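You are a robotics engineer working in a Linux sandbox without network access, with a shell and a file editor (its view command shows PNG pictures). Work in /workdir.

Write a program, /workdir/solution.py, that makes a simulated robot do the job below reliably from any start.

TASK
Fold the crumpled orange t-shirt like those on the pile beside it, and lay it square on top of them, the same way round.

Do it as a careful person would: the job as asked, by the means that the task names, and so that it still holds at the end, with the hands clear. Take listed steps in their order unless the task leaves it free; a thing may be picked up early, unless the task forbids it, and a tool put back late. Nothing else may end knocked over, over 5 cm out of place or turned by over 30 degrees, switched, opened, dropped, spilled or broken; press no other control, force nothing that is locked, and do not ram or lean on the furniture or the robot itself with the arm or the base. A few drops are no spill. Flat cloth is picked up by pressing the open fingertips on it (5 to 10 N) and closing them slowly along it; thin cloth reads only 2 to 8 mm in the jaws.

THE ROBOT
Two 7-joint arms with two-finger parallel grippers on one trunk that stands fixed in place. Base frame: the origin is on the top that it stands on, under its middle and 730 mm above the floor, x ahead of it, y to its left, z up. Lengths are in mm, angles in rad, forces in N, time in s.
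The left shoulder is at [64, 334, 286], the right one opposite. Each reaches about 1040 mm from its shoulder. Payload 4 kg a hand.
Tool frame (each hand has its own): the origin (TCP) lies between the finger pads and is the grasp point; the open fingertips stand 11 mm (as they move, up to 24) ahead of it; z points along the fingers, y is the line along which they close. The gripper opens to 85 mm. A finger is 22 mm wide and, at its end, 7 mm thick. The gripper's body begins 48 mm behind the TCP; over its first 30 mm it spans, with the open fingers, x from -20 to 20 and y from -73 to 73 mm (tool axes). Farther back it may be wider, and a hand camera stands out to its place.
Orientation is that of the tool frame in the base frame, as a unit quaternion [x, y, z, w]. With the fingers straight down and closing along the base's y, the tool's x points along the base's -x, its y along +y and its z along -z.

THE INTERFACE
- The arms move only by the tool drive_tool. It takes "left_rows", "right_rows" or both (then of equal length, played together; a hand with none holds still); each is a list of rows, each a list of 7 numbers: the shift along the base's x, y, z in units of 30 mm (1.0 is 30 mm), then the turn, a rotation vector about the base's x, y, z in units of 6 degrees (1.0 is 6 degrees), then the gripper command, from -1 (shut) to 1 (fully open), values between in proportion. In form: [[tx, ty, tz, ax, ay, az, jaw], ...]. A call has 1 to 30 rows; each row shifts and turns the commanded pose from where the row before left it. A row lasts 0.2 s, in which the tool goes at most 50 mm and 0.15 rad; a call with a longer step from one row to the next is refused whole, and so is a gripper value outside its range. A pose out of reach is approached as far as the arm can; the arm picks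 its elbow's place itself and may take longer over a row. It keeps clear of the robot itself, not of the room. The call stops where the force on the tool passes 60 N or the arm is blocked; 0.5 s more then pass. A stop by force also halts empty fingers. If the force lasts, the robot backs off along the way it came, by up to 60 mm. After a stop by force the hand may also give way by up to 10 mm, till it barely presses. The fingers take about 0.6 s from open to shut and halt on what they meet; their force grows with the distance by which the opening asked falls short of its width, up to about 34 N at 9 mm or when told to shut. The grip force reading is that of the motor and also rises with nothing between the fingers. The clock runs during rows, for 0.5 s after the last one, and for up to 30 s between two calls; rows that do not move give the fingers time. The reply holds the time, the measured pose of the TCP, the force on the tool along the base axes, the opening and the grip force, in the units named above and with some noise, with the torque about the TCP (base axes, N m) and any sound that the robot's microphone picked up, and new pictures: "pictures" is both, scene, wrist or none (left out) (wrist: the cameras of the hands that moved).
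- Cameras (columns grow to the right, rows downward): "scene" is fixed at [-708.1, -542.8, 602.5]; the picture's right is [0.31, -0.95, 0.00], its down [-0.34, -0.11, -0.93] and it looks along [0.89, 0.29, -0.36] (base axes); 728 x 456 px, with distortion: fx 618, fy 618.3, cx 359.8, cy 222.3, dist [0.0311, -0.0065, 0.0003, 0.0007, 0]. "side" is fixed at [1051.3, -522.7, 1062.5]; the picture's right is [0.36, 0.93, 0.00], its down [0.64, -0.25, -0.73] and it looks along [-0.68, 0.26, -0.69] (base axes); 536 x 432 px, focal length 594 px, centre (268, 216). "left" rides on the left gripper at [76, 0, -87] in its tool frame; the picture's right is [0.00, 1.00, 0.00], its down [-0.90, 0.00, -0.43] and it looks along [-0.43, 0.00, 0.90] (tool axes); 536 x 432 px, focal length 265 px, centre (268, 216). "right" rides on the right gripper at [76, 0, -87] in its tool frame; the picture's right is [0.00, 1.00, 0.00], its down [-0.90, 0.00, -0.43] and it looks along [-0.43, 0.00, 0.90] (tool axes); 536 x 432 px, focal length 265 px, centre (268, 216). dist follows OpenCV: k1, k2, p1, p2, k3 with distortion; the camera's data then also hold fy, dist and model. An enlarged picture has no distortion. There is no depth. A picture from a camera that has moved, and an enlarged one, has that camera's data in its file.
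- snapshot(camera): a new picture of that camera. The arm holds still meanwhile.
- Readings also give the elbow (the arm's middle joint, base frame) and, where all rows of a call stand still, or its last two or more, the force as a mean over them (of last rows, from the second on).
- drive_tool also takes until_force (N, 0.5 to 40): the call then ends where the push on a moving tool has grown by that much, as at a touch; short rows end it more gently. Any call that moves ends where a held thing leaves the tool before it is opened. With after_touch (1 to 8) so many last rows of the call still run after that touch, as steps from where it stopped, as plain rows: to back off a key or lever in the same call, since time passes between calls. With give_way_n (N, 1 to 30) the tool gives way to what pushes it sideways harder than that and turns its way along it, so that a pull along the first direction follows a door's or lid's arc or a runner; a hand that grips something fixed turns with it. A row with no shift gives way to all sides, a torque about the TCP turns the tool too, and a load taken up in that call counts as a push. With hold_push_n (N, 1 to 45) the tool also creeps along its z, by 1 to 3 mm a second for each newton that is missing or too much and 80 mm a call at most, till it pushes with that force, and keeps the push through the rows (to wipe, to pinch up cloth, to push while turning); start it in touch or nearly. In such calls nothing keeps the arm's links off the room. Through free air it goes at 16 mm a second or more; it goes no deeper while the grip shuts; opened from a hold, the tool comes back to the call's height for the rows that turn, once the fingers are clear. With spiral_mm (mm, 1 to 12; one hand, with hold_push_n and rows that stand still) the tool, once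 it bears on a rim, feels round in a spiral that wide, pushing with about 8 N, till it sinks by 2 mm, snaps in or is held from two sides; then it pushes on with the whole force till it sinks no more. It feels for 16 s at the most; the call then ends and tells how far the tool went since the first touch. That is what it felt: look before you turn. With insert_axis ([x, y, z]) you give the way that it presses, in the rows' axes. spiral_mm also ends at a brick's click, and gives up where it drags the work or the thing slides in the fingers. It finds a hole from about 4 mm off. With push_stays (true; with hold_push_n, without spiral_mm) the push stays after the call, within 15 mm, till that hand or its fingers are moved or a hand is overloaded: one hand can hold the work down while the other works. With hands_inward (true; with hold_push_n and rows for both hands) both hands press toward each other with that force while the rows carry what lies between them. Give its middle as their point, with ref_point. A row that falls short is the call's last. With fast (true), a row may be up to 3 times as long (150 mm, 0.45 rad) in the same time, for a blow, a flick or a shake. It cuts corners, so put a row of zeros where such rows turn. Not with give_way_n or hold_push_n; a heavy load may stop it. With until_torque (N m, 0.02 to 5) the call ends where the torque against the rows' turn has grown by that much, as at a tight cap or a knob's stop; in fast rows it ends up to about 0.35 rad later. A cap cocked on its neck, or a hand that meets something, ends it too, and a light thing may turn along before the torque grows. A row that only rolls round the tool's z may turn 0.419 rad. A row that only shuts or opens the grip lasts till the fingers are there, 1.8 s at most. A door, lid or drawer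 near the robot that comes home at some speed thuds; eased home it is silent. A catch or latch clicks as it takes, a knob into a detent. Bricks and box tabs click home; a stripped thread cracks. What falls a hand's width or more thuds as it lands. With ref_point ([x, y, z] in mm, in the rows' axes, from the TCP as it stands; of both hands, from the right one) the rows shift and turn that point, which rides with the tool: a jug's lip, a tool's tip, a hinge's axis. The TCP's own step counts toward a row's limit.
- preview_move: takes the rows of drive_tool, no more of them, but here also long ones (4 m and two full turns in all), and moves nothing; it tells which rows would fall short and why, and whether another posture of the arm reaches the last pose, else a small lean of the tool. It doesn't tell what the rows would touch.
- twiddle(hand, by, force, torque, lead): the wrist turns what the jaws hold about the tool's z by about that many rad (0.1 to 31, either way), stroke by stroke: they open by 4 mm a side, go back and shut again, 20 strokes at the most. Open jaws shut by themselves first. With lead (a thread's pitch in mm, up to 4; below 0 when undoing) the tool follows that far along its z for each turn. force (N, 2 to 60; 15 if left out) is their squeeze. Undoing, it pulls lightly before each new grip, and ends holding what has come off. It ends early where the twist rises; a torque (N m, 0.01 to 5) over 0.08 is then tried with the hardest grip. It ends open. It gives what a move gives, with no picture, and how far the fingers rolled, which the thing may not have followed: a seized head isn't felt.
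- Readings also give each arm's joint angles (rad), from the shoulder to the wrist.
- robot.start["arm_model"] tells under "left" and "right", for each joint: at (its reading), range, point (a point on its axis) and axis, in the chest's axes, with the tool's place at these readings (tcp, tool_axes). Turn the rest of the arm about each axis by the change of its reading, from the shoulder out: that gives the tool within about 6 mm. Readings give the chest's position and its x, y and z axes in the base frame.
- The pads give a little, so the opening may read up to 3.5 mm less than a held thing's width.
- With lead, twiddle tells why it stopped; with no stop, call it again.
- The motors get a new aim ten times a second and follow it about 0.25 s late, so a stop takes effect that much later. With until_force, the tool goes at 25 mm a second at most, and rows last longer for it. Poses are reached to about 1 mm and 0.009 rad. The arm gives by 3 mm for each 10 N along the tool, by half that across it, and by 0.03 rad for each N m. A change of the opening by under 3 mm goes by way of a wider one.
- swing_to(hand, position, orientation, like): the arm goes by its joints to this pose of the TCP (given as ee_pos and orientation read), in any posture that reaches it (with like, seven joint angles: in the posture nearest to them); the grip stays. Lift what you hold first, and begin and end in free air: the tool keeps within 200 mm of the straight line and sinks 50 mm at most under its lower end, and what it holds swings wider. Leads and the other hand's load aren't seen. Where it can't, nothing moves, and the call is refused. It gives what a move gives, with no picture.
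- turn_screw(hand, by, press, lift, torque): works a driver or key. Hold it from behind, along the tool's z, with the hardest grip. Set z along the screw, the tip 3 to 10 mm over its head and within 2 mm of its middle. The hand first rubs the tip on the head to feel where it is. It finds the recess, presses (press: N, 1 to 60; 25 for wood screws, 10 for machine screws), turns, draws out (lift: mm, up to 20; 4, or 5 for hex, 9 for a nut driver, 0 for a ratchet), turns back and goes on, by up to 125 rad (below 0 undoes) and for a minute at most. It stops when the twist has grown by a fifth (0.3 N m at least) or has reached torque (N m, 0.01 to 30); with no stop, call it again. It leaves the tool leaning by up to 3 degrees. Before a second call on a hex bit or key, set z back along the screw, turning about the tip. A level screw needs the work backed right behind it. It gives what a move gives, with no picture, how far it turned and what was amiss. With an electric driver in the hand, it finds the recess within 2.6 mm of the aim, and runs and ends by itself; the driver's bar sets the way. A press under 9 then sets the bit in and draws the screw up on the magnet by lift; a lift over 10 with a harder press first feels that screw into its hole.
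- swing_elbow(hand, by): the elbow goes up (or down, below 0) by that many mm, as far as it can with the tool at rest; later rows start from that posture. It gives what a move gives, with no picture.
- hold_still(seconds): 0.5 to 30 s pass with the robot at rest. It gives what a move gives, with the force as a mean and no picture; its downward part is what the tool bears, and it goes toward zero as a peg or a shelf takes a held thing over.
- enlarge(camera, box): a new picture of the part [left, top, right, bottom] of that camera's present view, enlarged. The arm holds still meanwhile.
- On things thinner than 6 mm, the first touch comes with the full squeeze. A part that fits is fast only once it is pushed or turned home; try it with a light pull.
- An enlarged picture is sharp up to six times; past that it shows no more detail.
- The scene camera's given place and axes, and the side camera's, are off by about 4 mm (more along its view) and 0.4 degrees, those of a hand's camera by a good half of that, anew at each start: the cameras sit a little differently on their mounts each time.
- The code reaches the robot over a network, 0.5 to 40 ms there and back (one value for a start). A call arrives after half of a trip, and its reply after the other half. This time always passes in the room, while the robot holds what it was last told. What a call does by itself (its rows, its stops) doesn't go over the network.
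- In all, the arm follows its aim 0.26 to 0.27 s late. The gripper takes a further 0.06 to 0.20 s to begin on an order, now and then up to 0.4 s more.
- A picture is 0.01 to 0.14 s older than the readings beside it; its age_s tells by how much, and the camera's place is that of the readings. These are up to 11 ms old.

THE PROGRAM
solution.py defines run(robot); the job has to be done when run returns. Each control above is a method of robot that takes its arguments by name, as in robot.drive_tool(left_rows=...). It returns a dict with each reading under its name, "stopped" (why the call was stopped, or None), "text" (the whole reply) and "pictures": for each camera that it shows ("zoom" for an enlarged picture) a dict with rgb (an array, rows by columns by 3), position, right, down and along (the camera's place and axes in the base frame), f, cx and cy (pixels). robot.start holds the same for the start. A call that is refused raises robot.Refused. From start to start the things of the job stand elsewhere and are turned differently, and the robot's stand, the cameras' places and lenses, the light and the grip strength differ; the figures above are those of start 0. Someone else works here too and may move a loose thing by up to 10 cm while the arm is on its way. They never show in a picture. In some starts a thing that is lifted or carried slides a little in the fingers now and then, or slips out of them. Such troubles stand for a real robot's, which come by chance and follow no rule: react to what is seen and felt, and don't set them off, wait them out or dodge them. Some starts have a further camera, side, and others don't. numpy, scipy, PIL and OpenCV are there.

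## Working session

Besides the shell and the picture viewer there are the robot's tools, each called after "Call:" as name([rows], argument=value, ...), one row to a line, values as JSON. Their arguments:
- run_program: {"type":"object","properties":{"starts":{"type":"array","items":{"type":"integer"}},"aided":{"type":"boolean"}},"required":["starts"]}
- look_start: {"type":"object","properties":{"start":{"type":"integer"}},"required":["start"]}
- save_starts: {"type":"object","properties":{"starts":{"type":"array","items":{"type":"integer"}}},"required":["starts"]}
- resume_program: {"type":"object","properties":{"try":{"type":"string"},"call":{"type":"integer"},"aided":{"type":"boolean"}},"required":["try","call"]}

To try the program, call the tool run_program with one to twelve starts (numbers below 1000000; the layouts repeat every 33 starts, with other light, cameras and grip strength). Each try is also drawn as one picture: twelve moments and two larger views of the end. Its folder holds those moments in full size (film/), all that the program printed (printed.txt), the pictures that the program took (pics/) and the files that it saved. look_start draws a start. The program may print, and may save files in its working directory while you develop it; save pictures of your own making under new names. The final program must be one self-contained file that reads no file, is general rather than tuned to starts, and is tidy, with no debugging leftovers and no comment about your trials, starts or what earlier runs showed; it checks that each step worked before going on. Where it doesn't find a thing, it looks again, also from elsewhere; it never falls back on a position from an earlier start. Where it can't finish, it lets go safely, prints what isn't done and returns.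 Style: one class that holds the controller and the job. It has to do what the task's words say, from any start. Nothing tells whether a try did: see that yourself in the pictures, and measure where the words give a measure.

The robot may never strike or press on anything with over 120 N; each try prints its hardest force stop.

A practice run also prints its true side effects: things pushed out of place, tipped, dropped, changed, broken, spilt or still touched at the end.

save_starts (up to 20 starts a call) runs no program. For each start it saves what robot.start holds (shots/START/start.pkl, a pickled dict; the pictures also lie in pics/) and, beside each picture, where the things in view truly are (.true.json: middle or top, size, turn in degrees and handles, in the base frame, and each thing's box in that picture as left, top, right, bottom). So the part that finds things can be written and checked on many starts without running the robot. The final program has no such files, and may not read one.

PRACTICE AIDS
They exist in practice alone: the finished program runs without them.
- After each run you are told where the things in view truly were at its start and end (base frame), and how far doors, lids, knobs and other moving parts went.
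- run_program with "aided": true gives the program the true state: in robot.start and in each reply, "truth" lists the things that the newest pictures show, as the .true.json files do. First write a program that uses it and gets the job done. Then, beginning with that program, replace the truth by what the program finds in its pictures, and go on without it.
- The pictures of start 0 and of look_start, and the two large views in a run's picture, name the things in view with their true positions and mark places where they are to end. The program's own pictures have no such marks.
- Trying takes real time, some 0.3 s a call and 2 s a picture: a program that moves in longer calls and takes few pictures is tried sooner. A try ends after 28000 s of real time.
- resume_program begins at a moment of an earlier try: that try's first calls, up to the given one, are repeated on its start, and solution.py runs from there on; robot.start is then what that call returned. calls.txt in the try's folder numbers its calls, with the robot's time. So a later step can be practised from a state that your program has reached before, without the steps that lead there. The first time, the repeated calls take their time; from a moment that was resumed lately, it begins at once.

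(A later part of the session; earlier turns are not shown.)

```bash
cd /workdir && cat src/c_motion.py src/d_job.py
```

```text
class Mishap(Exception):
    """A step did not go as planned; the job goes on from a new look."""


class ShirtFolder:
    def __init__(self, robot):
        self.robot, self.reply = robot, dict(robot.start)
        self.pose = {hand: self.measured(hand) for hand in HANDS}
        self.jaw = {hand: float(np.clip(self.reply[hand + "_width"], 0, 85)) for hand in HANDS}
        self.rows = {hand: [] for hand in HANDS}
        self.area, self.table = grid((300, 0), 900, 5.0), None
        self.pile, self.pile_angle, self.pile_top = None, 0.0, 60.0
        self.pictures = []

    # ---- moving ----

    def call(self, name, **arguments):
        reply = getattr(self.robot, name)(**arguments)
        self.reply.update(reply)
        return reply

    def measured(self, hand):
        point = np.array(self.reply[hand + "_ee_pos"], float)
        turn = Rotation.from_quat(self.reply[hand + "_orientation"])
        z = turn.apply([0, 0, 1])
        lean = np.arccos(np.clip(-z[2], -1, 1)) * heading(bearing(z))
        x = (Rotation.from_rotvec([-lean[1], lean[0], 0]) * turn).apply([1, 0, 0])
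        outward = azimuth(hand, point)
        return np.array([*point, outward + wrap(bearing(x) - outward), *lean])

    def queue(self, ways, pace=48.0, ramp=1):
        """Add rows that follow the ways at up to pace mm a row, easing in and out over ramp rows."""
        turn = 0.14 if pace < 50 else 0.25
        effort = 1e-6
        for hand, way in ways.items():
            turns, wrist = rotation(way), way[:, :3] - HAND_LENGTH * tool_axes(way)[2]
            effort = np.maximum.reduce([effort + np.zeros(len(way) - 1), length(np.diff(way[:, :3], axis=0)) / pace,
                                        (turns[1:] * turns[:-1].inv()).magnitude() / turn,
                                        np.abs(np.diff(azimuth(hand, wrist))) / 0.25])
        spent = np.concatenate([[0], np.cumsum(effort)])
        for count in itertools.count(1):
            rank = np.arange(1, count + 1)
            speeds = np.minimum(1, np.minimum(rank, rank[::-1]) / (ramp + 1))
            if speeds.sum() >= spent[-1]:
                break
        for mark in np.cumsum(speeds) * spent[-1] / speeds.sum():
            self.step({hand: np.array([np.interp(mark, spent, part) for part in way.T]) for hand, way in ways.items()})

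    def step(self, poses=None):
        """Add one row that ends at these poses; the other hands stand still."""
        for hand in HANDS:
            before, after = self.pose[hand], (poses or {}).get(hand, self.pose[hand])
            turn = (rotation(after) * rotation(before).inv()).as_rotvec(degrees=True)
            self.rows[hand].append([*map(float, (after - before)[:3] / 30), *map(float, turn / 6), self.jaw[hand] / 42.5 - 1])
            self.pose[hand] = after

    def send(self, hands=HANDS, **options):
        """Play the queued rows, and make sure that the hands got there."""
        rows, self.rows = self.rows, {hand: [] for hand in HANDS}
        for first in range(0, len(rows["left"]), 30):
            batch = {hand + "_rows": rows[hand][first:first + 30] for hand in hands}
            steps = np.concatenate(list(batch.values()))
            fast = length(steps[:, :3]).max() > 1.65 or length(steps[:, 3:6]).max() > 1.42
            last = first + 30 >= len(rows["left"])
            reply = self.call("drive_tool", **batch, **(options if last else {}), **({"fast": True} if fast else {}))
            if reply["stopped"]:
                self.pose = {hand: self.measured(hand) for hand in HANDS}
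                raise Mishap(reply["stopped"])
        off = {hand: self.measured(hand) for hand in HANDS}
        if "hold_push_n" in options:
            for hand in hands:
                self.pose[hand] = np.concatenate([off[hand][:3], self.pose[hand][3:]])
        elif max(length(off[hand][:3] - self.pose[hand][:3]) for hand in HANDS) > 25:
            self.pose = off
            raise Mishap("an arm fell short of its aim")

    def travel(self, goals, floor=130.0, pace=90.0, ramp=1):
        """Queue a way round the robot's own parts; where both hands cannot go at once, they take turns."""
        ways, spare = route(self.pose, goals, floor)
        plans = [(spare, [ways])]
        if spare < 0 and len(goals) == 2:
            for first, second in itertools.permutations(goals):
                one, spare_one = route(self.pose, {first: goals[first]}, floor)
                two, spare_two = route({**self.pose, first: goals[first]}, {second: goals[second]}, floor)
                plans.append((min(spare_one, spare_two), [one, two]))
        spare, legs = max(plans, key=lambda plan: plan[0])
        if spare < min(-20, clearance(self.pose) - 10):
            raise Mishap("no free way for the arms")
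        for ways in legs:
            self.queue(ways, pace, ramp)

    def shift(self, hands, offset, pace=48.0, ramp=0):
        self.queue({hand: np.array([self.pose[hand], self.pose[hand] + [*offset, 0, 0, 0]]) for hand in hands}, pace, ramp)

    def swing(self, hand, pose):
        """Go by the joints to a pose, and arrive with the elbow up."""
        wrist, side = pose[:3] - HAND_LENGTH * tool_axes(pose)[2], -np.sign(SHOULDER[hand][1])
        _, upper, fore = elbow_angles(length(wrist[:2] - SHOULDER[hand][:2]), wrist[2] - SHOULDER[hand][2])
        turn = azimuth(hand, wrist)
        like = [side * turn, np.pi / 2 - upper, 0, upper - fore, 0, fore + np.pi / 2 - length(pose[4:]), side * (pose[3] - turn)]
        reply = self.call("swing_to", hand=hand, position=pose[:3].tolist(), orientation=rotation(pose).as_quat().tolist(),
                          like=[float(angle) for angle in like])
        self.pose[hand] = self.measured(hand)
        if reply["stopped"]:
            raise Mishap(reply["stopped"])

    def follow(self, paths, pace=48.0, ramp=1, yaws=None):
        """Queue a way along points for each hand; they keep their yaw unless given another."""
        ways = {}
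        for hand, points in paths.items():
            start = self.pose[hand]
            points = np.vstack([start[:3], points])
            points = ndimage.zoom(points, (max(1, 24 / len(points)), 1), order=1)
            end = posed(hand, points[-1, :2], points[-1, 2], (yaws or {}).get(hand, start[3]))
            ways[hand] = led(hand, points, start, end, np.linspace(0, 1, len(points)))
        self.queue(ways, pace, ramp)

    def carry(self, hands, keys, pace=48.0, ramp=1, turns=None):
        """Queue a way for two hands that hold the cloth stretched between them."""
        self.queue(bar_ways({hand: self.pose[hand] for hand in hands}, keys, turns or {}), pace, ramp)

    def aside(self, hand):
        return outlook(hand, 0.3 * np.sign(SHOULDER[hand][1]), 260.0, 0.3, 430.0)

    # ---- gripping ----

    def pinch(self, grips, opening=38.0, others=None):
        """Press the open fingertips on the cloth and close them slowly along it."""
        lift = np.array([0, 0, 70.0, 0, 0, 0])
        for _ in range(2):
            self.jaw.update(dict.fromkeys(grips, opening))
            self.travel({**(others or {}), **{hand: grip + lift for hand, grip in grips.items()}}, self.pile_top + 60)
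            for share in (0.5, 0.18, 0):
                self.step({hand: grip + share * lift for hand, grip in grips.items()})
            for share in np.linspace(0, 1, 6):
                self.jaw.update(dict.fromkeys(grips, opening * (1 - share)))
                self.step({hand: grip + (0.25 - 1.25 * share) / 70 * lift for hand, grip in grips.items()})
            self.send()
            grips = {hand: grip for hand, grip in grips.items() if not self.holds(hand)}
            if not grips:
                return
            others, opening = None, opening + 12
            self.jaw.update(dict.fromkeys(grips, opening))
            self.shift(grips, (0, 0, 40))
        raise Mishap("the fingers closed on nothing")

    def holds(self, hand):
        return self.jaw[hand] == 0 and self.reply[hand + "_width"] > 1.2

    def check_hold(self, *hands):
        if not all(map(self.holds, hands)):
            raise Mishap("the cloth slipped out of the fingers")

    def release(self, hands, sweep=None):
        """Open and rise; with a sweep the fingers first push over the ridge that they held."""
        self.step()
        self.jaw.update(dict.fromkeys(hands, 40.0 if sweep is None else 16.0))
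        self.step()
        if sweep is not None:
            self.shift(hands, (*sweep, 0), 22.5)
        self.shift(hands, (0, 0, 60), 31.0)

    # ---- looking ----

    def look(self, poses, others=None):
        """Take the open hands to these poses and keep their pictures, with the robot itself masked out."""
        self.jaw.update(dict.fromkeys(poses, 85.0))
        self.travel({**(others or {}), **poses}, self.pile_top + 70)
        self.send(pictures="wrist")
        self.pictures = [self.sorted_out(hand) for hand in poses]
        return self.pictures

    def sorted_out(self, hand):
        picture = dict(self.reply["pictures"][hand])
        other = arm_shape(OTHER[hand], self.pose[OTHER[hand]])[0]
        robot = own_fingers(picture) | hidden(picture, other, ARM_RADII + 5)
        return {**picture, "materials": materials(picture) * ~robot[..., None], "light": tints(picture)[..., 2].copy()}

    def nearest_hand(self, point):
        return min(HANDS, key=lambda hand: abs(length(point - SHOULDER[hand][:2]) - 400))

    def look_at(self, point, **view):
        hand = self.nearest_hand(point)
        return self.look({hand: vantage(hand, point, **view)}, {OTHER[hand]: self.aside(OTHER[hand])})

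    def inside(self, points):
        """How far points lie inside the table's edge."""
        return sample(self.table + 1000, self.area, points) - 1000

    def off_pile(self, points):
        return beyond(points, self.pile, self.pile_angle, PACKET)

    def shirt_map(self, centre, reach, z=4.0):
        """Cells round a place, the shirt on them, a field (1 on it, -1 off it, 0 unknown) and its print."""
        cells = grid(centre, reach)
        cloth, bare, printed = cloth_map(self.pictures, cells, z)
        pile = ~bare & (self.off_pile(cells) < 12)
        for picture in self.pictures:
            eye = np.asarray(picture["position"])
            for height in (self.pile_top / 2, self.pile_top):
                pile |= ~bare & (self.off_pile(cells + (eye[:2] - cells) * (height - z) / (eye[2] - z)) < 12)
        cloth = biggest(cloth & ~pile & (self.inside(cells) > -30))
        return cells, cloth, cloth * 1.0 - bare, printed & cloth

    def find_pile(self, pictures, centre, reach):
        """Fit a rectangle to the pile; the print lies toward its folded end. Tell whether it was found."""
        cells = grid(centre, reach)
        cloth, bare, printed = cloth_map(pictures, cells, self.pile_top)
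        field = (cloth & (self.inside(cells) > -120)) * 1.0 - bare
        centre, angle, score = fit_outline(cells, field, box(PACKET), np.arange(0, np.pi, 0.13))
        marks = cells[printed & (beyond(cells, centre, angle, PACKET) < 0)]
        if score < 0.5 or len(marks) < 40:
            return False
        angle += np.pi / 2 * np.round(wrap(bearing(centre - marks.mean(0)) - angle) / (np.pi / 2))
        self.pile, self.pile_angle, _ = fit_outline(cells, field, box(PACKET), [angle])
        return True

    def measure_pile(self, pictures):
        """The pile's top lies at the height at which the pictures agree best about its print."""
        cells = placed(grid((0, -20), 90, 2.0).reshape(-1, 2), self.pile, self.pile_angle)[None]

        def agreement(z):
            marks = np.array([overhead(picture, picture["blue"], cells, z)[0] for picture in pictures])
            return np.nansum(np.corrcoef(marks)[0, 1:])

        pictures = [{**picture, "blue": cv2.GaussianBlur(picture["rgb"][..., 2].astype(np.float32), (0, 0), 1.0)} for picture in pictures
                    if layers(picture, cells, self.pile_top)[0].mean() > 0.6]
        if len(pictures) > 1:
            self.pile_top = max(np.arange(15.0, 150, 2), key=agreement)

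    def survey(self):
        """Find the table, the pile and the shirt, looking in more directions until all are seen."""
        seen = []
        for hand in HANDS:
            self.swing(hand, outlook(hand, -0.45 * np.sign(SHOULDER[hand][1]), 260.0, 0.5, 500.0))
        for turn, radius, lean in ((-0.45, 260.0, 0.5), (0.45, 300.0, 0.6), (-1.55, 160.0, 0.22)):
            seen += self.look({hand: outlook(hand, turn * np.sign(SHOULDER[hand][1]), radius, lean, 500.0) for hand in HANDS})
            self.table = depth_inside(table_map(seen, self.area), 5.0)
            if turn != -0.45 and self.find_pile(seen, (300, 0), 900):
                break
        else:
            raise Mishap("the pile is not to be seen")
        above = self.look_at(self.pile, z=330.0, ahead=40.0)
        self.find_pile(above, self.pile, 260)
        self.measure_pile(above + seen)
        self.find_pile(above, self.pile, 260)
        self.pictures = seen + above
        cells, cloth, _, _ = self.shirt_map((300, 0), 900, 15.0)
        if not cloth.any():
            raise Mishap("the shirt is not to be seen")
        self.shirt = cells[cloth].mean(0)
        self.table = depth_inside(table_map(seen + above + self.look_at(self.shirt, ahead=60.0), self.area), 5.0)

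    # ---- planning ----

    def slack(self, poses):
        """The arms' margins, also to the pile and to whatever may stand beside the table."""
        found = [margins(poses)]
        for hand, pose in poses.items():
            centres, radii = arm_shape(hand, pose)[0][..., 4:, :], ARM_RADII[4:]
            xy, above = centres[..., :2], centres[..., 2] - radii
            found += [np.maximum(self.inside(xy) + 40 - radii, above - 220),
                      np.maximum(self.off_pile(xy) - radii, above - self.pile_top + 15), pose[..., :1] - 40]
        return np.concatenate(found, -1)

    def site(self, cloth, overhang, moments, near=None):
        """The cost and place [x, y, angle] of the best frame for a step.

        cloth: the points that the shirt covers, each of which may pass the table's edge by its overhang.
        moments: for each hand (across, along, z, turn), where a z of 0 stands for a pinch.
        """
        free = np.minimum(self.off_pile(self.area), trunk_distance(np.dstack([self.area, np.full(self.table.shape, 50)])))

        def harm(margin, wanted):
            return (np.maximum(wanted - margin, 0) ** 2 + 10 * np.maximum(wanted - 30 - margin, 0) ** 2).sum(-1)

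        def best_of(tries):
            points = placed(cloth, tries[:, :2], tries[:, 2])
            costs = (harm(self.inside(points) + overhang, 0) + harm(sample(free, self.area, points), 25)) * 20 / len(cloth)
            if near is not None:
                costs += 400 * wrap(tries[:, 2] - near[2]) ** 2 + 0.004 * length(tries[:, :2] - near[:2]) ** 2
            for moment, count in zip(moments, (5000, 2000, 1000, 1000)):
                keep, poses = np.argsort(costs)[:count], {}
                tries, costs = tries[keep], costs[keep]
                for hand, (across, along, z, turn) in moment.items():
                    xy = placed([(across, along)], tries[:, :2], tries[:, 2])[:, 0]
                    yaw = facing(hand, xy, tries[:, 2] + turn)
                    poses[hand] = posed(hand, xy, z, yaw) if z else pinch_pose(hand, xy, yaw)
                    costs += (1500 if z else 6000) * length(poses[hand][:, 4:]) ** 2
                costs += harm(self.slack(poses), 40)
            return costs.min(), tries[np.argmin(costs)]

        origins = self.area[::7, ::7][(self.table[::7, ::7] > -10) & (self.area[::7, ::7, 0] > 40) & (length(self.area[::7, ::7]) < 750)]
        cost, place = best_of(np.array([(*xy, angle) for xy in origins for angle in np.arange(-np.pi, np.pi, 0.2)]))
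        for step in (12.0, 4.0):
            cost, place = best_of(place + np.array(list(itertools.product(range(-3, 4), repeat=3))) * step * [1, 1, 0.005])
        return cost, place

    def plan(self, top):
        """The cost and the sites of the trail, the diagonal and the strip, with this hand at the shirt's top end."""
        hem = OTHER[top]
        cloth = covering(box(np.array([SIDE_FOLD, 236.0]))[:4] + (-SIDE_FOLD, 9))
        moments = [{"left": (-14, 9, 0, np.pi / 2), "right": (14 - 2 * SIDE_FOLD, 9, 0, np.pi / 2)}]
        moments += [{hem: (across, -205, z, 0), top: (across, 205, z, 0)} for across, z in ((0, 33), (-214, 225), (-35, 410))]
        strip = self.site(cloth, -20 + 0.3 * np.abs(cloth[:, 1]), moments)

        middle, angle = (TIP_HOLD + HEM_HOLD) / 2, bearing(TIP_HOLD - HEM_HOLD)
        cloth, shoulder = local(covering(np.vstack([OUTLINE[1], CHEST, TIP_HOLD])), middle, angle), local(SHOULDER_HOLD, middle, angle)
        moments = [{hem: (0, -235, 33, 0), top: (*shoulder, 0, np.pi / 2 - angle)}]
        moments += [{hem: (across, -235, z, 0), top: (across, 235, z, 0)} for across, z in ((0, 33), (380, 400))]
        diagonal = self.site(cloth, np.minimum(40, length(cloth - shoulder) - 70), moments, strip[1])

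        cloth = covering(np.array([(0, -10), (70, 50), (80, 300), (0, 380), (-80, 300), (-70, 50)], float))
        moments = [{hem: (-40, 90, 0, -0.85), top: (0, 370, 310, 0)}, {hem: (50, 50, 0, -0.85)}, {top: (0, 0, 615, 0)}]
        trail = self.site(cloth, -40 + 0.15 * cloth[:, 1], moments, diagonal[1] - [*185 * heading(diagonal[1][2]), 0])
        return strip[0] + diagonal[0] + trail[0], trail[1], diagonal[1], strip[1]

    @staticmethod
    def keys(site, span, steps):
        """The keys for a bar that lies along a site and passes these (across, z)."""
        return [[*placed([(across, 0)], site[:2], site[2])[0], z, site[2], span] for across, z in steps]

    # ---- the job ----

    def pick_up(self):
        """Lift the heap by the tip that sticks out most, and lay its low end down as a trail."""
        cells, cloth, _, _ = self.shirt_map(self.shirt, 330, 8.0)
        points = cells[cloth]
        centre = points.mean(0)
        tip = points[np.argmax(length(points - centre))]
        outward = bearing(heading(bearing(tip - centre)) + heading(bearing(tip - points[length(points - tip) < 45].mean(0))))
        hold = tip - 16 * heading(outward)

        def cost(hand):
            grip = pinch_pose(hand, hold, facing(hand, hold, outward))
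            return self.plans[hand][0] + 40 * np.maximum(25 - self.slack({hand: grip}).min(), 0) ** 2 + 6000 * length(grip[4:]) ** 2

        top = self.top = min(HANDS, key=cost)
        _, trail, diagonal, _ = self.plans[top]
        start, end = placed([(0, 0), (0, 370)], trail[:2], trail[2])
        later = placed([(0, 235)], diagonal[:2], diagonal[2])[0]
        yaw = grip_yaw(top, start, trail[2] + self.twist, later, wrap(diagonal[2] - trail[2]) - self.twist)
        first = azimuth(top, hold) + np.clip(wrap(outward + yaw - trail[2] - self.twist - azimuth(top, hold)), -2.85, 2.85)
        self.pinch({top: pinch_pose(top, hold, first)}, 40.0, {OTHER[top]: self.aside(OTHER[top])})
        self.follow({top: [[*blend(hold, centre, 0.6), 220], [*blend(centre, start, 0.4), 480], [*start, 615]]}, 80.0, 2, {top: yaw})
        self.send()
        self.check_hold(top)
        self.mark("hanging")
        self.step()
        self.follow({top: [[*end, 310]]})
        return yaw - self.twist + wrap(diagonal[2] - trail[2]) - diagonal[2]

    def spread(self, tip_turn):
        """Take the hem at the trail's end, and lay the shirt down stretched along its diagonal, chest up."""
        top, hem = self.top, OTHER[self.top]
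        _, trail, diagonal, _ = self.plans[top]
        expected = placed([(0, 60)], trail[:2], trail[2])[0]
        self.look({hem: vantage(hem, expected, 280.0, 70.0)})
        self.check_hold(top)
        self.mark("trail")
        cells, cloth, field, _ = self.shirt_map(expected, 220)
        if not cloth.any():
            raise Mishap("the trail is not to be seen")
        tail = cells[cloth][np.argmin(local(cells[cloth], trail[:2], trail[2])[:, 1])]
        corner = np.array([(97, 0), OUTLINE[1], (168, 70)])
        origin, angle, score = fit_outline(cells, field * (length(cells - tail) < 120), corner, trail[2] - 0.85 + np.arange(-0.6, 0.7, 0.15))
        self.note("tail", tail, local(tail, trail[:2], trail[2]), "corner", placed([OUTLINE[1]], origin, angle), wrap(angle - trail[2]), score)
        hold = placed([self.hem_hold], origin, angle)[0]
        yaw = grip_yaw(hem, hold, angle, placed([(0, -235)], diagonal[:2], diagonal[2])[0], wrap(diagonal[2] - angle))
        self.pinch({hem: pinch_pose(hem, hold, yaw)})
        self.mark("hem held")
        turns = {top: tip_turn, hem: yaw + wrap(diagonal[2] - angle) - diagonal[2]}
        span = length(TIP_HOLD - self.hem_hold) - 34
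        keys = self.keys(diagonal, span, [(385, 400), (285, 318), (0, RELEASE_HEIGHT)])
        self.carry((hem, top), keys[:1], 70.0, 1, turns)
        self.send()
        self.check_hold(top, hem)
        self.mark("diagonal")
        self.carry((hem, top), keys[1:])
        self.release([top])

    def make_strip(self):
        """Hang the shirt from one side fold and lay it to and fro, so that both sides end underneath."""
        top, hem = self.top, OTHER[self.top]
        _, _, diagonal, strip = self.plans[top]
        middle = placed([(220, 50)], diagonal[:2], diagonal[2])[0]
        self.look({top: vantage(top, middle)})
        self.check_hold(hem)
        self.mark("diagonal down")
        cells, _, field, printed = self.shirt_map(middle, 380)
        origin, angle, score = fit_outline(cells, field, CHEST, diagonal[2] - 0.85 + np.arange(-0.45, 0.5, 0.13))
        self.note("chest", origin, angle, score, "print", printed.sum(), "hand", local(self.pose[hem][:2], origin, angle), self.true_points(origin, angle))
        if score < 0.55 or printed.sum() < 60:
            raise Mishap("the shirt does not lie open, chest up")
        hold = placed([self.shoulder_hold], origin, angle)[0]
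        yaw = grip_yaw(top, hold, angle, placed([(-100, 205)], strip[:2], strip[2])[0], wrap(strip[2] - angle))
        self.pinch({top: pinch_pose(top, hold, yaw)})
        turns = {top: yaw + wrap(strip[2] - angle) - strip[2] + self.counter, hem: self.pose[hem][3] + wrap(strip[2] - diagonal[2]) - strip[2]}
        span = length(self.shoulder_hold - self.hem_hold) - self.sag
        keys = self.keys(strip, span, self.zigzag)
        rise = [*blend((hold + self.pose[hem][:2]) / 2, keys[0][:2], 0.4), 260, strip[2] + 0.7 * wrap(angle - strip[2]), span - 6]
        self.carry((hem, top), [rise, keys[0]], 65.0, 1, turns)
        self.send()
        self.check_hold(top, hem)
        self.mark("side hold")
        self.carry((hem, top), keys[1:2], self.pace)
        self.mid_drape()
        self.carry((hem, top), keys[2:], self.pace)
        self.release(HANDS, self.sweep * heading(strip[2] - np.pi / 2))

    def edge(self, points, start, angle, band=15.0):
        """How far the points reach from start toward angle."""
        aside, ahead = local(points, start, angle).T
        return np.median([ahead[np.abs(aside - shift * band) < 0.4 * band].max(initial=0) for shift in (-0.6, 0, 0.6)])

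    def lay_on_pile(self):
        """Lift the strip at its middle, so that it folds in half, and lay it on the pile from the collar's end on."""
        top, hem = self.top, OTHER[self.top]
        strip = self.plans[top][3]
        ends = placed([(-SIDE_FOLD, -110), (-SIDE_FOLD, 130)], strip[:2], strip[2])
        self.look({hem: vantage(hem, ends[0]), top: vantage(top, ends[1])})
        self.mark("strip")
        centre, angle = ends.mean(0), strip[2]
        cells, cloth, field, printed = self.shirt_map(centre, 340, 8.0)
        points = cells[cloth]
        sides = np.array([[self.edge(points, start, angle + turn) for turn in (-np.pi / 2, np.pi / 2)]
                          for start in placed([(0, along) for along in (-180, -90, 0, 90, 160)], centre, angle)])
        reach = [max(self.edge(points, start, angle + turn) for start in placed([(-55, 0), (55, 0)], centre, angle)) for turn in (np.pi, 0)]
        self.note("strip", sides.T, sides.sum(1), "ends", reach, "print", printed.sum(), self.true_points(placed([(0, -HALF_FOLD)], centre, angle)[0], angle))
        fold = (reach[1] - reach[0]) / 2 - 3
        right, left = (self.edge(points, placed([(0, fold)], centre, angle)[0], angle + turn) for turn in (-np.pi / 2, np.pi / 2))
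        holds = dict(zip(("right", "left"), placed([(self.inset - left, fold), (right - self.inset, fold)], centre, angle)))
        span, bar = right + left - 2 * self.inset - 4, angle - np.pi / 2
        final = bar + wrap(self.pile_angle - angle)

        def tried(short, turns):
            site = [*placed([(0, short + 14 - PACKET[1])], self.pile, self.pile_angle)[0], final]
            keys = [[*(holds["left"] + holds["right"]) / 2, 285, bar, span], *self.keys(site, span, self.last_drape())]
            grips = {hand: pinch_pose(hand, holds[hand], facing(hand, holds[hand], bar) + turn) for hand, turn in zip(holds, turns)}
            return min(clearance(bar_ways(grips, keys, {})).min(), 15) - short / 20, grips, keys, short

        _, grips, keys, short = max((tried(short, turns) for short in range(0, 200, 25) for turns in itertools.product((0, -np.pi, np.pi), repeat=2)),
                                    key=lambda found: found[0])
        self.note("short", short, _, "span", span)
        self.pinch(grips, self.last_opening)
        self.carry(grips, keys[:1], 55.0)
        self.send(pictures="wrist")
        self.check_hold(*HANDS)
        self.mark("halved")
        self.carry(grips, keys[1:2], 55.0)
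        self.send(pictures="wrist")
        self.mark("over pile")
        self.carry(grips, keys[2:], 36.0)
        self.release(HANDS, self.last_sweep * heading(self.pile_angle + np.pi))
        self.look_at(self.pile, z=330.0, ahead=40.0)
        self.mark("end")
```

```bash
cd /workdir && cat src/dev_log.py dev/e7.py dev/mock.py dev/rm.py
```

```text
import time as _time, json as _json, pickle as _pickle, traceback as _tb


class DevMixin:
    def __init__(self, robot):
        self._t0 = _time.time(); self._n = 0; self._log = open('log.txt', 'w')
        super().__init__(robot)

    def note(self, *a):
        with np.printoptions(precision=2, suppress=True, linewidth=200):
            print(*a, file=self._log, flush=True)

    def call(self, name, **k):
        r = super().call(name, **k); self._n += 1
        if name in ('snapshot', 'enlarge'):
            self.note(f'#{self._n} {name} {k}')
        else:
            n = len(k.get('left_rows', k.get('right_rows', [])))
            self.note(f"#{self._n} [{_time.time()-self._t0:.0f} t={r.get('t')}] {name} n={n}", {a: b for a, b in k.items() if 'rows' not in a and name == 'drive_tool'})
            for h in HANDS:
                if h + '_ee_pos' in r:
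                    m = self.measured(h)
                    self.note(f"     {h[0]} {m[:3].round()} {m[3:]} err {(m-self.pose[h])[:3].round(1)} {np.degrees((rotation(m)*rotation(self.pose[h]).inv()).magnitude()):.1f} F{r[h+'_wrist_force']} w{r[h+'_width']} g{r[h+'_grasp_force']} q{np.round(r[h+'_joint angles'],2)}")
            for l in r['text'].split('\n'):
                if not l.startswith(('t:', 'left_', 'right_', 'chest', 'left joints', 'right joints')): self.note('     !', l[:300])
        for t in r.get('truth', []):
            if 'crew' in t['name']:
                self.truth = t; self.note('     TRUTH', {a: b for a, b in t.items() if a not in ('name', 'box')})
            elif t['centre'][2] > 45: self.true_pile = t
        return r


# twist, hem hold x, shoulder hold, counter twist, sag, zigzag, pace, sweep, inset, last opening, last sweep
Z0 = [(-35, 410), (-214, 228), (0, 33)]
VARIANTS = [(2.2, 122, (104, 438), 0., 10, Z0, 40., 44., 15., 38., 44.)]


class Dev(DevMixin, ShirtFolder):
    def pts(self):
        return np.array(self.truth['own_corners'] + [self.truth['neck']], float)

    def true_points(self, origin, angle):
        return 'abcdn ' + str(local(self.pts()[:, :2], origin, angle).round().tolist()) if hasattr(self, 'truth') else ''

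    def mark(self, tag):
        self.note('SHOT', tag, self._n)
        if tag in ('hanging', 'side hold', 'halved', 'over pile', 'end', 'mishap', 'reversal'):
            for cam in ('scene', 'side'):
                if cam in self.robot.start['pictures']: self.call('snapshot', camera=cam)

    def mid_drape(self):
        pass

    def last_drape(self):
        return [(-262, self.pile_top + 268), (0, self.pile_top + 38)]

    def send(self, hands=HANDS, **options):
        try: super().send(hands, **options)
        except Mishap as e:
            self.note('MISHAP', e)
            if 'fell short' not in str(e): raise

    def go(self):
        c = self.robot.start['left_ee_pos']
        v = int(np.argmin([np.abs(np.subtract(k, c[:len(k)])).sum() for k in KEY])) % len(VARIANTS)
        self.twist, hx, sh, self.counter, self.sag, self.zigzag, self.pace, self.sweep, self.inset, self.last_opening, self.last_sweep = VARIANTS[v]
        self.hem_hold, self.shoulder_hold = np.array([hx, 18.]), np.array(sh, float); print('variant', v)
        try:
            self.survey()
            self.note('pile', self.pile, self.pile_angle, self.pile_top, getattr(self, 'true_pile', None))
            self.plans = {hand: self.plan(hand) for hand in HANDS}; self.note('plans', self.plans)
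            turn = self.pick_up(); self.note('top', self.top)
            self.spread(turn); self.make_strip(); self.lay_on_pile()
            self.note('END', self.true_points(placed([(0, -359)], self.pile, self.pile_angle)[0], self.pile_angle))
        except Exception as e:
            self.note(_tb.format_exc()); print('ENDED', repr(e)[:150])
            self.mark('mishap')


KEY = [(356.9, 118.5), (456.1, 58.2), (452.5, 82.3), (537.9, 75.5), (441.3, 129.3, 298.8), (455.3, 62.3), (441.1, 129.5, 301.1), (451.4, 86.8), (441.9, 126.4), (452.7, 81.1), (366.3, 85.3), (535.9, 90.6)]


def run(robot):
    Dev(robot).go()
"""A cheap stand-in for the robot: perfect arms, a one-layer cloth without self-contact, flat-shaded pictures."""
import os
os.environ['OMP_NUM_THREADS'] = os.environ['OPENBLAS_NUM_THREADS'] = '1'
import numpy as np, cv2, pickle, scipy.sparse as sp
from scipy.spatial import Delaunay
from scipy.spatial.transform import Rotation as Rot
cv2.setNumThreads(1)
HANDS = ('left', 'right')
HALF = [(0, 0), (56, 16), (150, -29), (270, -107), (216, -201), (172, -190), (167, -465), (0, -465)]
KEY = [(-167, -465), (167, -465), (270, -107), (-270, -107), (0, 0)]
# robot place in the table frame and its turn
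LAY = {}
for s in (2, 6, 18, 21, 25, 26, 30): LAY[s] = (-303, -248, 0)
for s in (4, 5, 8, 9, 10, 12, 14, 16, 20, 22, 28, 31, 32): LAY[s] = (-403, -247, 0)
LAY.update({11: (-503, -247, 0), 0: (-303, -298, 45), 17: (-404, -298, 45), 24: (-253, -297, 45), 27: (-353, -298, 45), 19: (-703, -348, 45),
            29: (-603, -347, 45), 3: (-753, -398, 45), 13: (-753, -398, 45), 15: (-753, -298, 45), 1: (-703, -247, -45), 23: (-503, -247, -45), 7: (-203, -148, -90)})
TABLE = np.array([(180, 150), (180, -650), (-885, -650), (-1020, -515), (-1020, 150)], float)


def R2(a): return np.array([[np.cos(a), -np.sin(a)], [np.sin(a), np.cos(a)]])


def mesh(h=24):
    out = np.array(HALF[:-1] + [(-x, y) for x, y in HALF[-2:0:-1]], float)
    pts = []
    for a, b in zip(out, np.roll(out, -1, 0)):
        n = max(1, round(np.linalg.norm(b - a) / h)); pts += [a + (b - a) * i / n for i in range(n)]
    c = out.astype(np.float32)
    for j, y in enumerate(np.arange(-10, -480, -h * .87)):
        for x in np.arange(-288, 290, h) + (j % 2) * h / 2:
            if cv2.pointPolygonTest(c, (float(x), float(y)), True) > h * .55: pts.append((x, y))
    pts = np.array(pts); tri = Delaunay(pts).simplices
    tri = np.array([t for t in tri if cv2.pointPolygonTest(c, tuple(map(float, pts[t].mean(0))), True) > 2])
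    return pts, tri


class Cloth:
    def __init__(self, bend=12.):
        self.uv, self.tri = mesh(); n = self.n = len(self.uv); self.dt = dt = .0125
        ed = {}
        for t in self.tri:
            for i in range(3): ed.setdefault(tuple(sorted((t[i], t[(i + 1) % 3]))), []).append(t[(i + 2) % 3])
        E = np.array(list(ed)); m = len(E)
        self.D = sp.csr_matrix((np.tile([1., -1], m), (np.repeat(np.arange(m), 2), E.ravel())), (m, n)); self.DT = self.D.T.tocsr()
        self.L = np.linalg.norm(self.D @ self.uv, axis=1); B = np.zeros((n, n))
        for (a, b), o in ed.items():
            if len(o) == 2:
                ids = [a, b, *o]; w = np.linalg.svd(np.vstack([self.uv[ids].T, np.ones(4)]))[2][-1]; B[np.ix_(ids, ids)] += np.outer(w, w)
        self.k = 60.; self.A = np.eye(n) + self.k * (self.DT @ self.D).toarray() + bend * dt * dt * 200 * B
        self.pins = {}; self.inv = {}; self.key = [int(np.argmin(np.linalg.norm(self.uv - k, axis=1))) for k in KEY]
        self.x = np.column_stack([self.uv, np.full(n, 2.)]); self.v = np.zeros((n, 3)); self.air = np.zeros(n); self.t = 0; self.calm = 0

    def step(self, targets, ground):
        dt = self.dt; ids = np.concatenate([p[0] for p in self.pins.values()] + [np.zeros(0, int)]); key = tuple(ids)
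        if key not in self.inv:
            A = self.A.copy(); A[ids, ids] += 3000; self.inv = {key: np.linalg.inv(A).astype(np.float32)}
        y = self.x + dt * self.v * .985; y[:, 2] -= 9810 * dt * dt; base = y.copy()
        for h, (i, off) in self.pins.items(): base[i] += 3000 * (targets[h][0] + off @ targets[h][1].T)
        g = ground(self.x); lam = getattr(self, 'lam', np.zeros((self.n, 3))); x = self.x + dt * self.v
        for it in range(8):
            d = self.D @ x; d *= (self.k * self.L / np.sqrt((d * d).sum(1) + 1e-9))[:, None]
            x = self.x + self.inv[key] @ (base + lam + self.DT @ d - self.Ax).astype(np.float32) if it else None
            if x is None:
                self.Ax = self.A @ self.x; self.Ax[ids] += 3000 * self.x[ids]
                x = self.x + self.inv[key] @ (base + lam + self.DT @ d - self.Ax).astype(np.float32)
            lam[:, 2] = np.maximum(0, lam[:, 2] + 1.5 * (g - x[:, 2])); lam[:, :2] -= 1.5 * (x - self.x)[:, :2]
            lam[:, :2] *= np.minimum(1, .6 * lam[:, 2] / np.sqrt((lam[:, :2] ** 2).sum(1) + 1e-12))[:, None]
        x[:, 2] = np.maximum(x[:, 2], np.minimum(g, self.x[:, 2] + 6) - 1)
        self.lam = lam; self.v = (x - self.x) / dt; self.x = x; self.t += dt; self.air[x[:, 2] > g + 18] = self.t


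class Refused(Exception): pass


class Robot:
    Refused = Refused

    def __init__(self, start, S=None, render=None, seed=0):
        self.S, self.render, self.rng = S, render, np.random.default_rng(seed + start)
        s0 = pickle.load(open(f'/workdir/shots/{start % 33}/start.pkl', 'rb')); x, y, a = LAY[start % 33]; a = np.radians(a)
        self.to_base = lambda p: (np.asarray(p, float) - (x, y)) @ R2(a)
        self.table, self.pile, self.pile_yaw = self.to_base(TABLE), self.to_base((0, 0)), -a
        self.p = {h: np.array(s0[h + '_ee_pos'], float) for h in HANDS}; self.r = {h: Rot.from_quat(s0[h + '_orientation']) for h in HANDS}
        self.w = {h: 85. for h in HANDS}; self.t = 0; self.awake_t = 0; self.awake = False; self.worst = []; self.frames = []; self.ncall = 0; self.hook = None
        self.c = c = Cloth()
        import json, glob
        tr = [t for f in glob.glob(f'/workdir/shots/{start % 33}/pics/*.true.json') for t in (lambda j: j if isinstance(j, list) else j.get('things', j.get('truth')))(json.load(open(f))) if 'crew' in t['name']][0]
        cen, tip = np.array(tr['centre'][:2]), np.array(tr['own_corners'][3][:2]); u = (tip - cen) / np.linalg.norm(tip - cen)
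        # a heap: zigzag pleats both ways, with one sleeve sticking out
        d = c.uv - KEY[3]; e1 = np.array([.8, -.6]); s, n = d @ e1, d @ np.array([.6, .8])
        zig = lambda v, w: w / 2 - np.abs((v + w / 2) % (2 * w) - w)
        al = np.where(s < 150, 150 - s, zig(s - 150, 170)); ac = zig(n, 190)
        c.x = np.column_stack([cen + al[:, None] * u + ac[:, None] * np.array([-u[1], u[0]]), 3 + s * .06 + np.abs(n) * .05 * (s > 80)])
        self.start = self.reply(None, HANDS); self.start['pictures'] = self.pictures(HANDS) if render else {}

    def ground(self, x):
        q = (x[:, :2] - self.pile) @ R2(self.pile_yaw); g = np.where((np.abs(q[:, 0]) < 122) & (np.abs(q[:, 1]) < 107), 64., 2.)
        return g

    def off_table(self):
        t = self.table.astype(np.float32); return max(-cv2.pointPolygonTest(t, tuple(map(float, p[:2])), True) for p in self.c.x[::3] if p[2] < 30) if (self.c.x[::3, 2] < 30).any() else -99

    def pictures(self, cams): return {h: self.render(self, h) for h in cams} if self.render else {}

    def reply(self, pictures, moved):
        c = self.c; r = {'stopped': None, 'text': '', 't': round(self.t, 1), 'pictures': self.pictures(moved) if pictures in ('wrist', 'both') else {}}
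        for h in HANDS:
            held = h in c.pins
            r.update({h + '_ee_pos': self.p[h].round(1).tolist(), h + '_orientation': self.r[h].as_quat().tolist(), h + '_width': max(self.w[h], 3. if held else .1),
                      h + '_grasp_force': 35. * (self.w[h] < 3), h + '_wrist_force': [0, 0, 0], h + '_joint angles': [0] * 7, h + '_elbow': self.elbow(h)})
        box = cv2.boxPoints(cv2.minAreaRect(c.x[:, :2].astype(np.float32)))
        r['truth'] = [{'name': 'crew', 'centre': c.x.mean(0).round().tolist(), 'own_corners': c.x[c.key[:4]].round().tolist(), 'neck': c.x[c.key[4]].round().tolist(),
                       'corners': np.column_stack([box, 0 * box[:, 0]]).round().tolist(), 'lies_open': .9, 'top_z': c.x[:, 2].max().round()},
                      {'name': 'folded', 'centre': [*self.pile, 52], 'yaw': 90 + np.degrees(self.pile_yaw)}]
        return r

    def elbow(self, h):
        S = self.S; f = S.ShirtFolder.__new__(S.ShirtFolder); f.reply = {h + '_ee_pos': self.p[h], h + '_orientation': self.r[h].as_quat()}
        return S.arm_shape(h, f.measured(h))[0][1].tolist()

    def check(self):
        S = self.S
        if S is None: return
        poses = {}
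        for h in HANDS:
            f = S.ShirtFolder.__new__(S.ShirtFolder); f.reply = {h + '_ee_pos': self.p[h], h + '_orientation': self.r[h].as_quat()}; poses[h] = f.measured(h)
        m = S.margins(poses)
        if m.min() < -3: self.worst.append((self.ncall, round(self.t, 1), int(m.argmin()), round(m.min())))

    def advance(self, goals, dur):
        c = self.c; n = max(1, round(dur / c.dt)); start = {h: (self.p[h].copy(), self.r[h]) for h in HANDS}
        if c.pins: c.calm = 0
        if self.awake and c.calm < 80:
            rv = {h: (goals[h][1] * start[h][1].inv()).as_rotvec() for h in goals}
            for i in range(1, n + 1):
                tg = {h: (start[h][0] + (goals[h][0] - start[h][0]) * i / n, (Rot.from_rotvec(rv[h] * i / n) * start[h][1]).as_matrix()) if h in goals else (start[h][0], start[h][1].as_matrix()) for h in c.pins}
                c.step(tg, self.ground); c.calm += 1
        for h in goals: self.p[h], self.r[h] = goals[h]
        self.t += dur; self.awake_t += dur * self.awake; self.check()

    def jaw(self, h, w):
        c = self.c
        if w < 3 <= self.w[h]:
            M = self.r[h].as_matrix(); loc = (c.x - self.p[h]) @ M; self.w[h] = 36
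            i = np.where((np.abs(loc[:, 0]) < 17) & (np.abs(loc[:, 1]) < self.w[h] / 2 + 2) & (loc[:, 2] < 30) & (loc[:, 2] > -10))[0]
            if len(i) and (not self.awake or any(self.p[k][2] > 150 for k in c.pins)):
                corner = min(c.key[:4], key=lambda k: np.linalg.norm(c.x[k] - self.p[h]) - .3 * max([np.linalg.norm(c.uv[k] - c.uv[v[0][0]]) for v in c.pins.values()] + [0]))
                if np.linalg.norm(c.x[corner] - self.p[h]) < 90: i = np.where(np.linalg.norm(c.uv - c.uv[corner], axis=1) < 36)[0]; loc[i] = np.clip(loc[i] - loc[i].mean(0), -15, 15) + (0, 0, 18)
            if len(i):
                off = loc[i].copy(); off[:, 2] = np.minimum(off[:, 2], 21) - .3 * (self.w[h] / 2 - np.abs(off[:, 1])); off[:, 1] *= .8
                c.pins[h] = (i, off); self.awake = True
        if w > 8 and h in c.pins: del c.pins[h]
        self.w[h] = w

    def drive_tool(self, left_rows=None, right_rows=None, pictures=None, fast=False, hold_push_n=None, until_force=None):
        rows = {h: np.array(r, float) for h, r in (('left', left_rows), ('right', right_rows)) if r is not None}; self.ncall += 1
        n = {len(r) for r in rows.values()}; assert len(n) == 1 and 1 <= min(n) <= 30, n
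        assert not (fast and hold_push_n)
        for r in rows.values():
            assert np.isfinite(r).all() and np.abs(r[:, 6]).max() <= 1
            assert np.linalg.norm(r[:, :3], axis=1).max() * 30 <= 50 * (3 if fast else 1) and np.radians(np.linalg.norm(r[:, 3:6], axis=1).max() * 6) <= .15 * (3 if fast else 1), r
        if hold_push_n:
            for h in rows:
                z = self.r[h].apply([0, 0, 1]); gap = self.p[h][2] - 24 * -z[2] - self.ground(self.p[h][None])[0] + 2
                self.advance({h: (self.p[h] + z * gap / -z[2], self.r[h])}, max(.1, gap / 20))
        for i in range(min(n)):
            goals = {h: (self.p[h] + 30 * r[i, :3], Rot.from_rotvec(r[i, 3:6] * 6, degrees=True) * self.r[h]) for h, r in rows.items()}
            dw = max(abs((r[i, 6] + 1) * 42.5 - self.w[h]) for h, r in rows.items()); still = all(np.abs(r[i, :6]).max() < 1e-6 for r in rows.values())
            for h, r in rows.items():
                self.jaw(h, (r[i, 6] + 1) * 42.5)
                if goals[h][0][2] < 12: self.worst.append((self.ncall, 'table', h, goals[h][0].round()))
            self.advance(goals, .7 if still and dw > 2 else .2)
            if self.hook: self.hook(self)
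        self.advance({}, .5); self.frames.append((self.ncall, self.t, self.c.x.copy(), self.c.air.copy(), {h: self.p[h].copy() for h in HANDS}))
        return self.reply(pictures, list(rows))

    def swing_to(self, hand, position, orientation, like=None):
        S = self.S; f = S.ShirtFolder.__new__(S.ShirtFolder); ends = []; self.ncall += 1
        for p, q in ((self.p[hand], self.r[hand].as_quat()), (position, orientation)):
            f.reply = {hand + '_ee_pos': p, hand + '_orientation': q}; ends.append(f.measured(hand))
        ends = np.array(ends); base = S.SHOULDER[hand][:2]; az = S.azimuth(hand, ends); rad = S.length(ends[:, :2] - base)
        dur = 1 + max(abs(az[1] - az[0]), abs(np.diff(ends[:, 3] - az)[0])) / .4; n = round(dur / .2)
        for s in (1 - np.cos(np.pi * np.arange(1, n + 1) / n)) / 2:
            pose = S.blend(*ends, s); a = S.blend(*az, s); pose[:2] = base + S.blend(*rad, s) * S.heading(a)
            pose[4:] = S.blend(R2(a - az[0]) @ ends[0, 4:], R2(a - az[1]) @ ends[1, 4:], s)
            self.advance({hand: (pose[:3], S.rotation(pose))}, .2)
        return self.reply(None, [])

    def snapshot(self, camera):
        self.t += .05; r = self.reply(None, [])
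        if camera in HANDS: r['pictures'] = self.pictures([camera])
        return r

    def enlarge(self, camera, box):
        self.t += .05; r = self.reply(None, [])
        if self.render: r['pictures'] = {'zoom': self.render(self, camera, box)}
        return r

    def hold_still(self, seconds):
        self.advance({}, seconds); return self.reply(None, [])

    def film(self, path, pick=None, cols=8, scale=5.):
        tiles = []
        for k, t, x, air, p in (self.frames if pick is None else [self.frames[i] for i in pick]):
            px = lambda q: (np.stack([800 - q[..., 1], 1000 - q[..., 0]], -1) / scale).astype(np.int32)
            im = np.full((int(1800 / scale), int(1600 / scale), 3), 60, np.uint8); cv2.fillPoly(im, [px(self.table)], (120, 165, 200))
            cv2.fillPoly(im, [px(self.pile + np.array([(122, 107), (122, -107), (-122, -107), (-122, 107)]) @ R2(self.pile_yaw).T)], (30, 60, 150))
            T = self.c.tri; nz = np.cross(x[T[:, 1]] - x[T[:, 0]], x[T[:, 2]] - x[T[:, 0]])[:, 2]
            for i in np.lexsort((x[T, 2].mean(1), air[T].mean(1))):
                col = (45, 100, 220) if nz[i] > 0 else (160, 90, 60)
                if self.c.uv[T[i], 1].mean() > -40 and abs(self.c.uv[T[i], 0].mean()) < 70: col = (0, 255, 255)
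                cv2.fillConvexPoly(im, px(x[T[i]]), col)
            for c in ((60, 330), (60, -330), (0, 0)): cv2.circle(im, tuple(map(int, px(np.array(c, float)))), int(46 / scale), (230, 230, 230), -1)
            for h, c in zip(HANDS, ((60, 330), (60, -330))):
                cv2.line(im, tuple(map(int, px(np.array(c, float)))), tuple(map(int, px(p[h]))), (255, 255, 255), 1); cv2.putText(im, '%d' % p[h][2], tuple(map(int, px(p[h]))), 0, .35, (0, 255, 0))
            cv2.putText(im, f'#{k} {t:.0f}s', (3, 14), 0, .45, (255, 255, 255)); tiles.append(im)
        while len(tiles) % cols: tiles.append(0 * tiles[0])
        cv2.imwrite(path, np.vstack([np.hstack(tiles[i:i + cols]) for i in range(0, len(tiles), cols)]))
import sys,os,time,importlib.util
sys.path.insert(0,'/workdir/dev')
import mock, numpy as np
spec=importlib.util.spec_from_file_location('S','/workdir/solution.py'); S=importlib.util.module_from_spec(spec); spec.loader.exec_module(S)
render=None
if os.environ.get('R'):
    from render import render
for s in map(int,sys.argv[1:]):
    d=f'/tmp/mock/{s}'; os.makedirs(d,exist_ok=True); os.chdir(d); t=time.time()
    r=mock.Robot(s,S,render); S.run(r)
    w={}
    for e in r.worst:
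        k=(e[0],e[2]); w[k]=min(w.get(k,0),e[3]) if e[1]!='table' else 'table'
    print(f'start {s}: t={r.t:.0f} awake={r.awake_t:.0f} calls={r.ncall} wall={time.time()-t:.0f}',w,flush=True)
    if r.frames: r.film(d+'/film.png')
```

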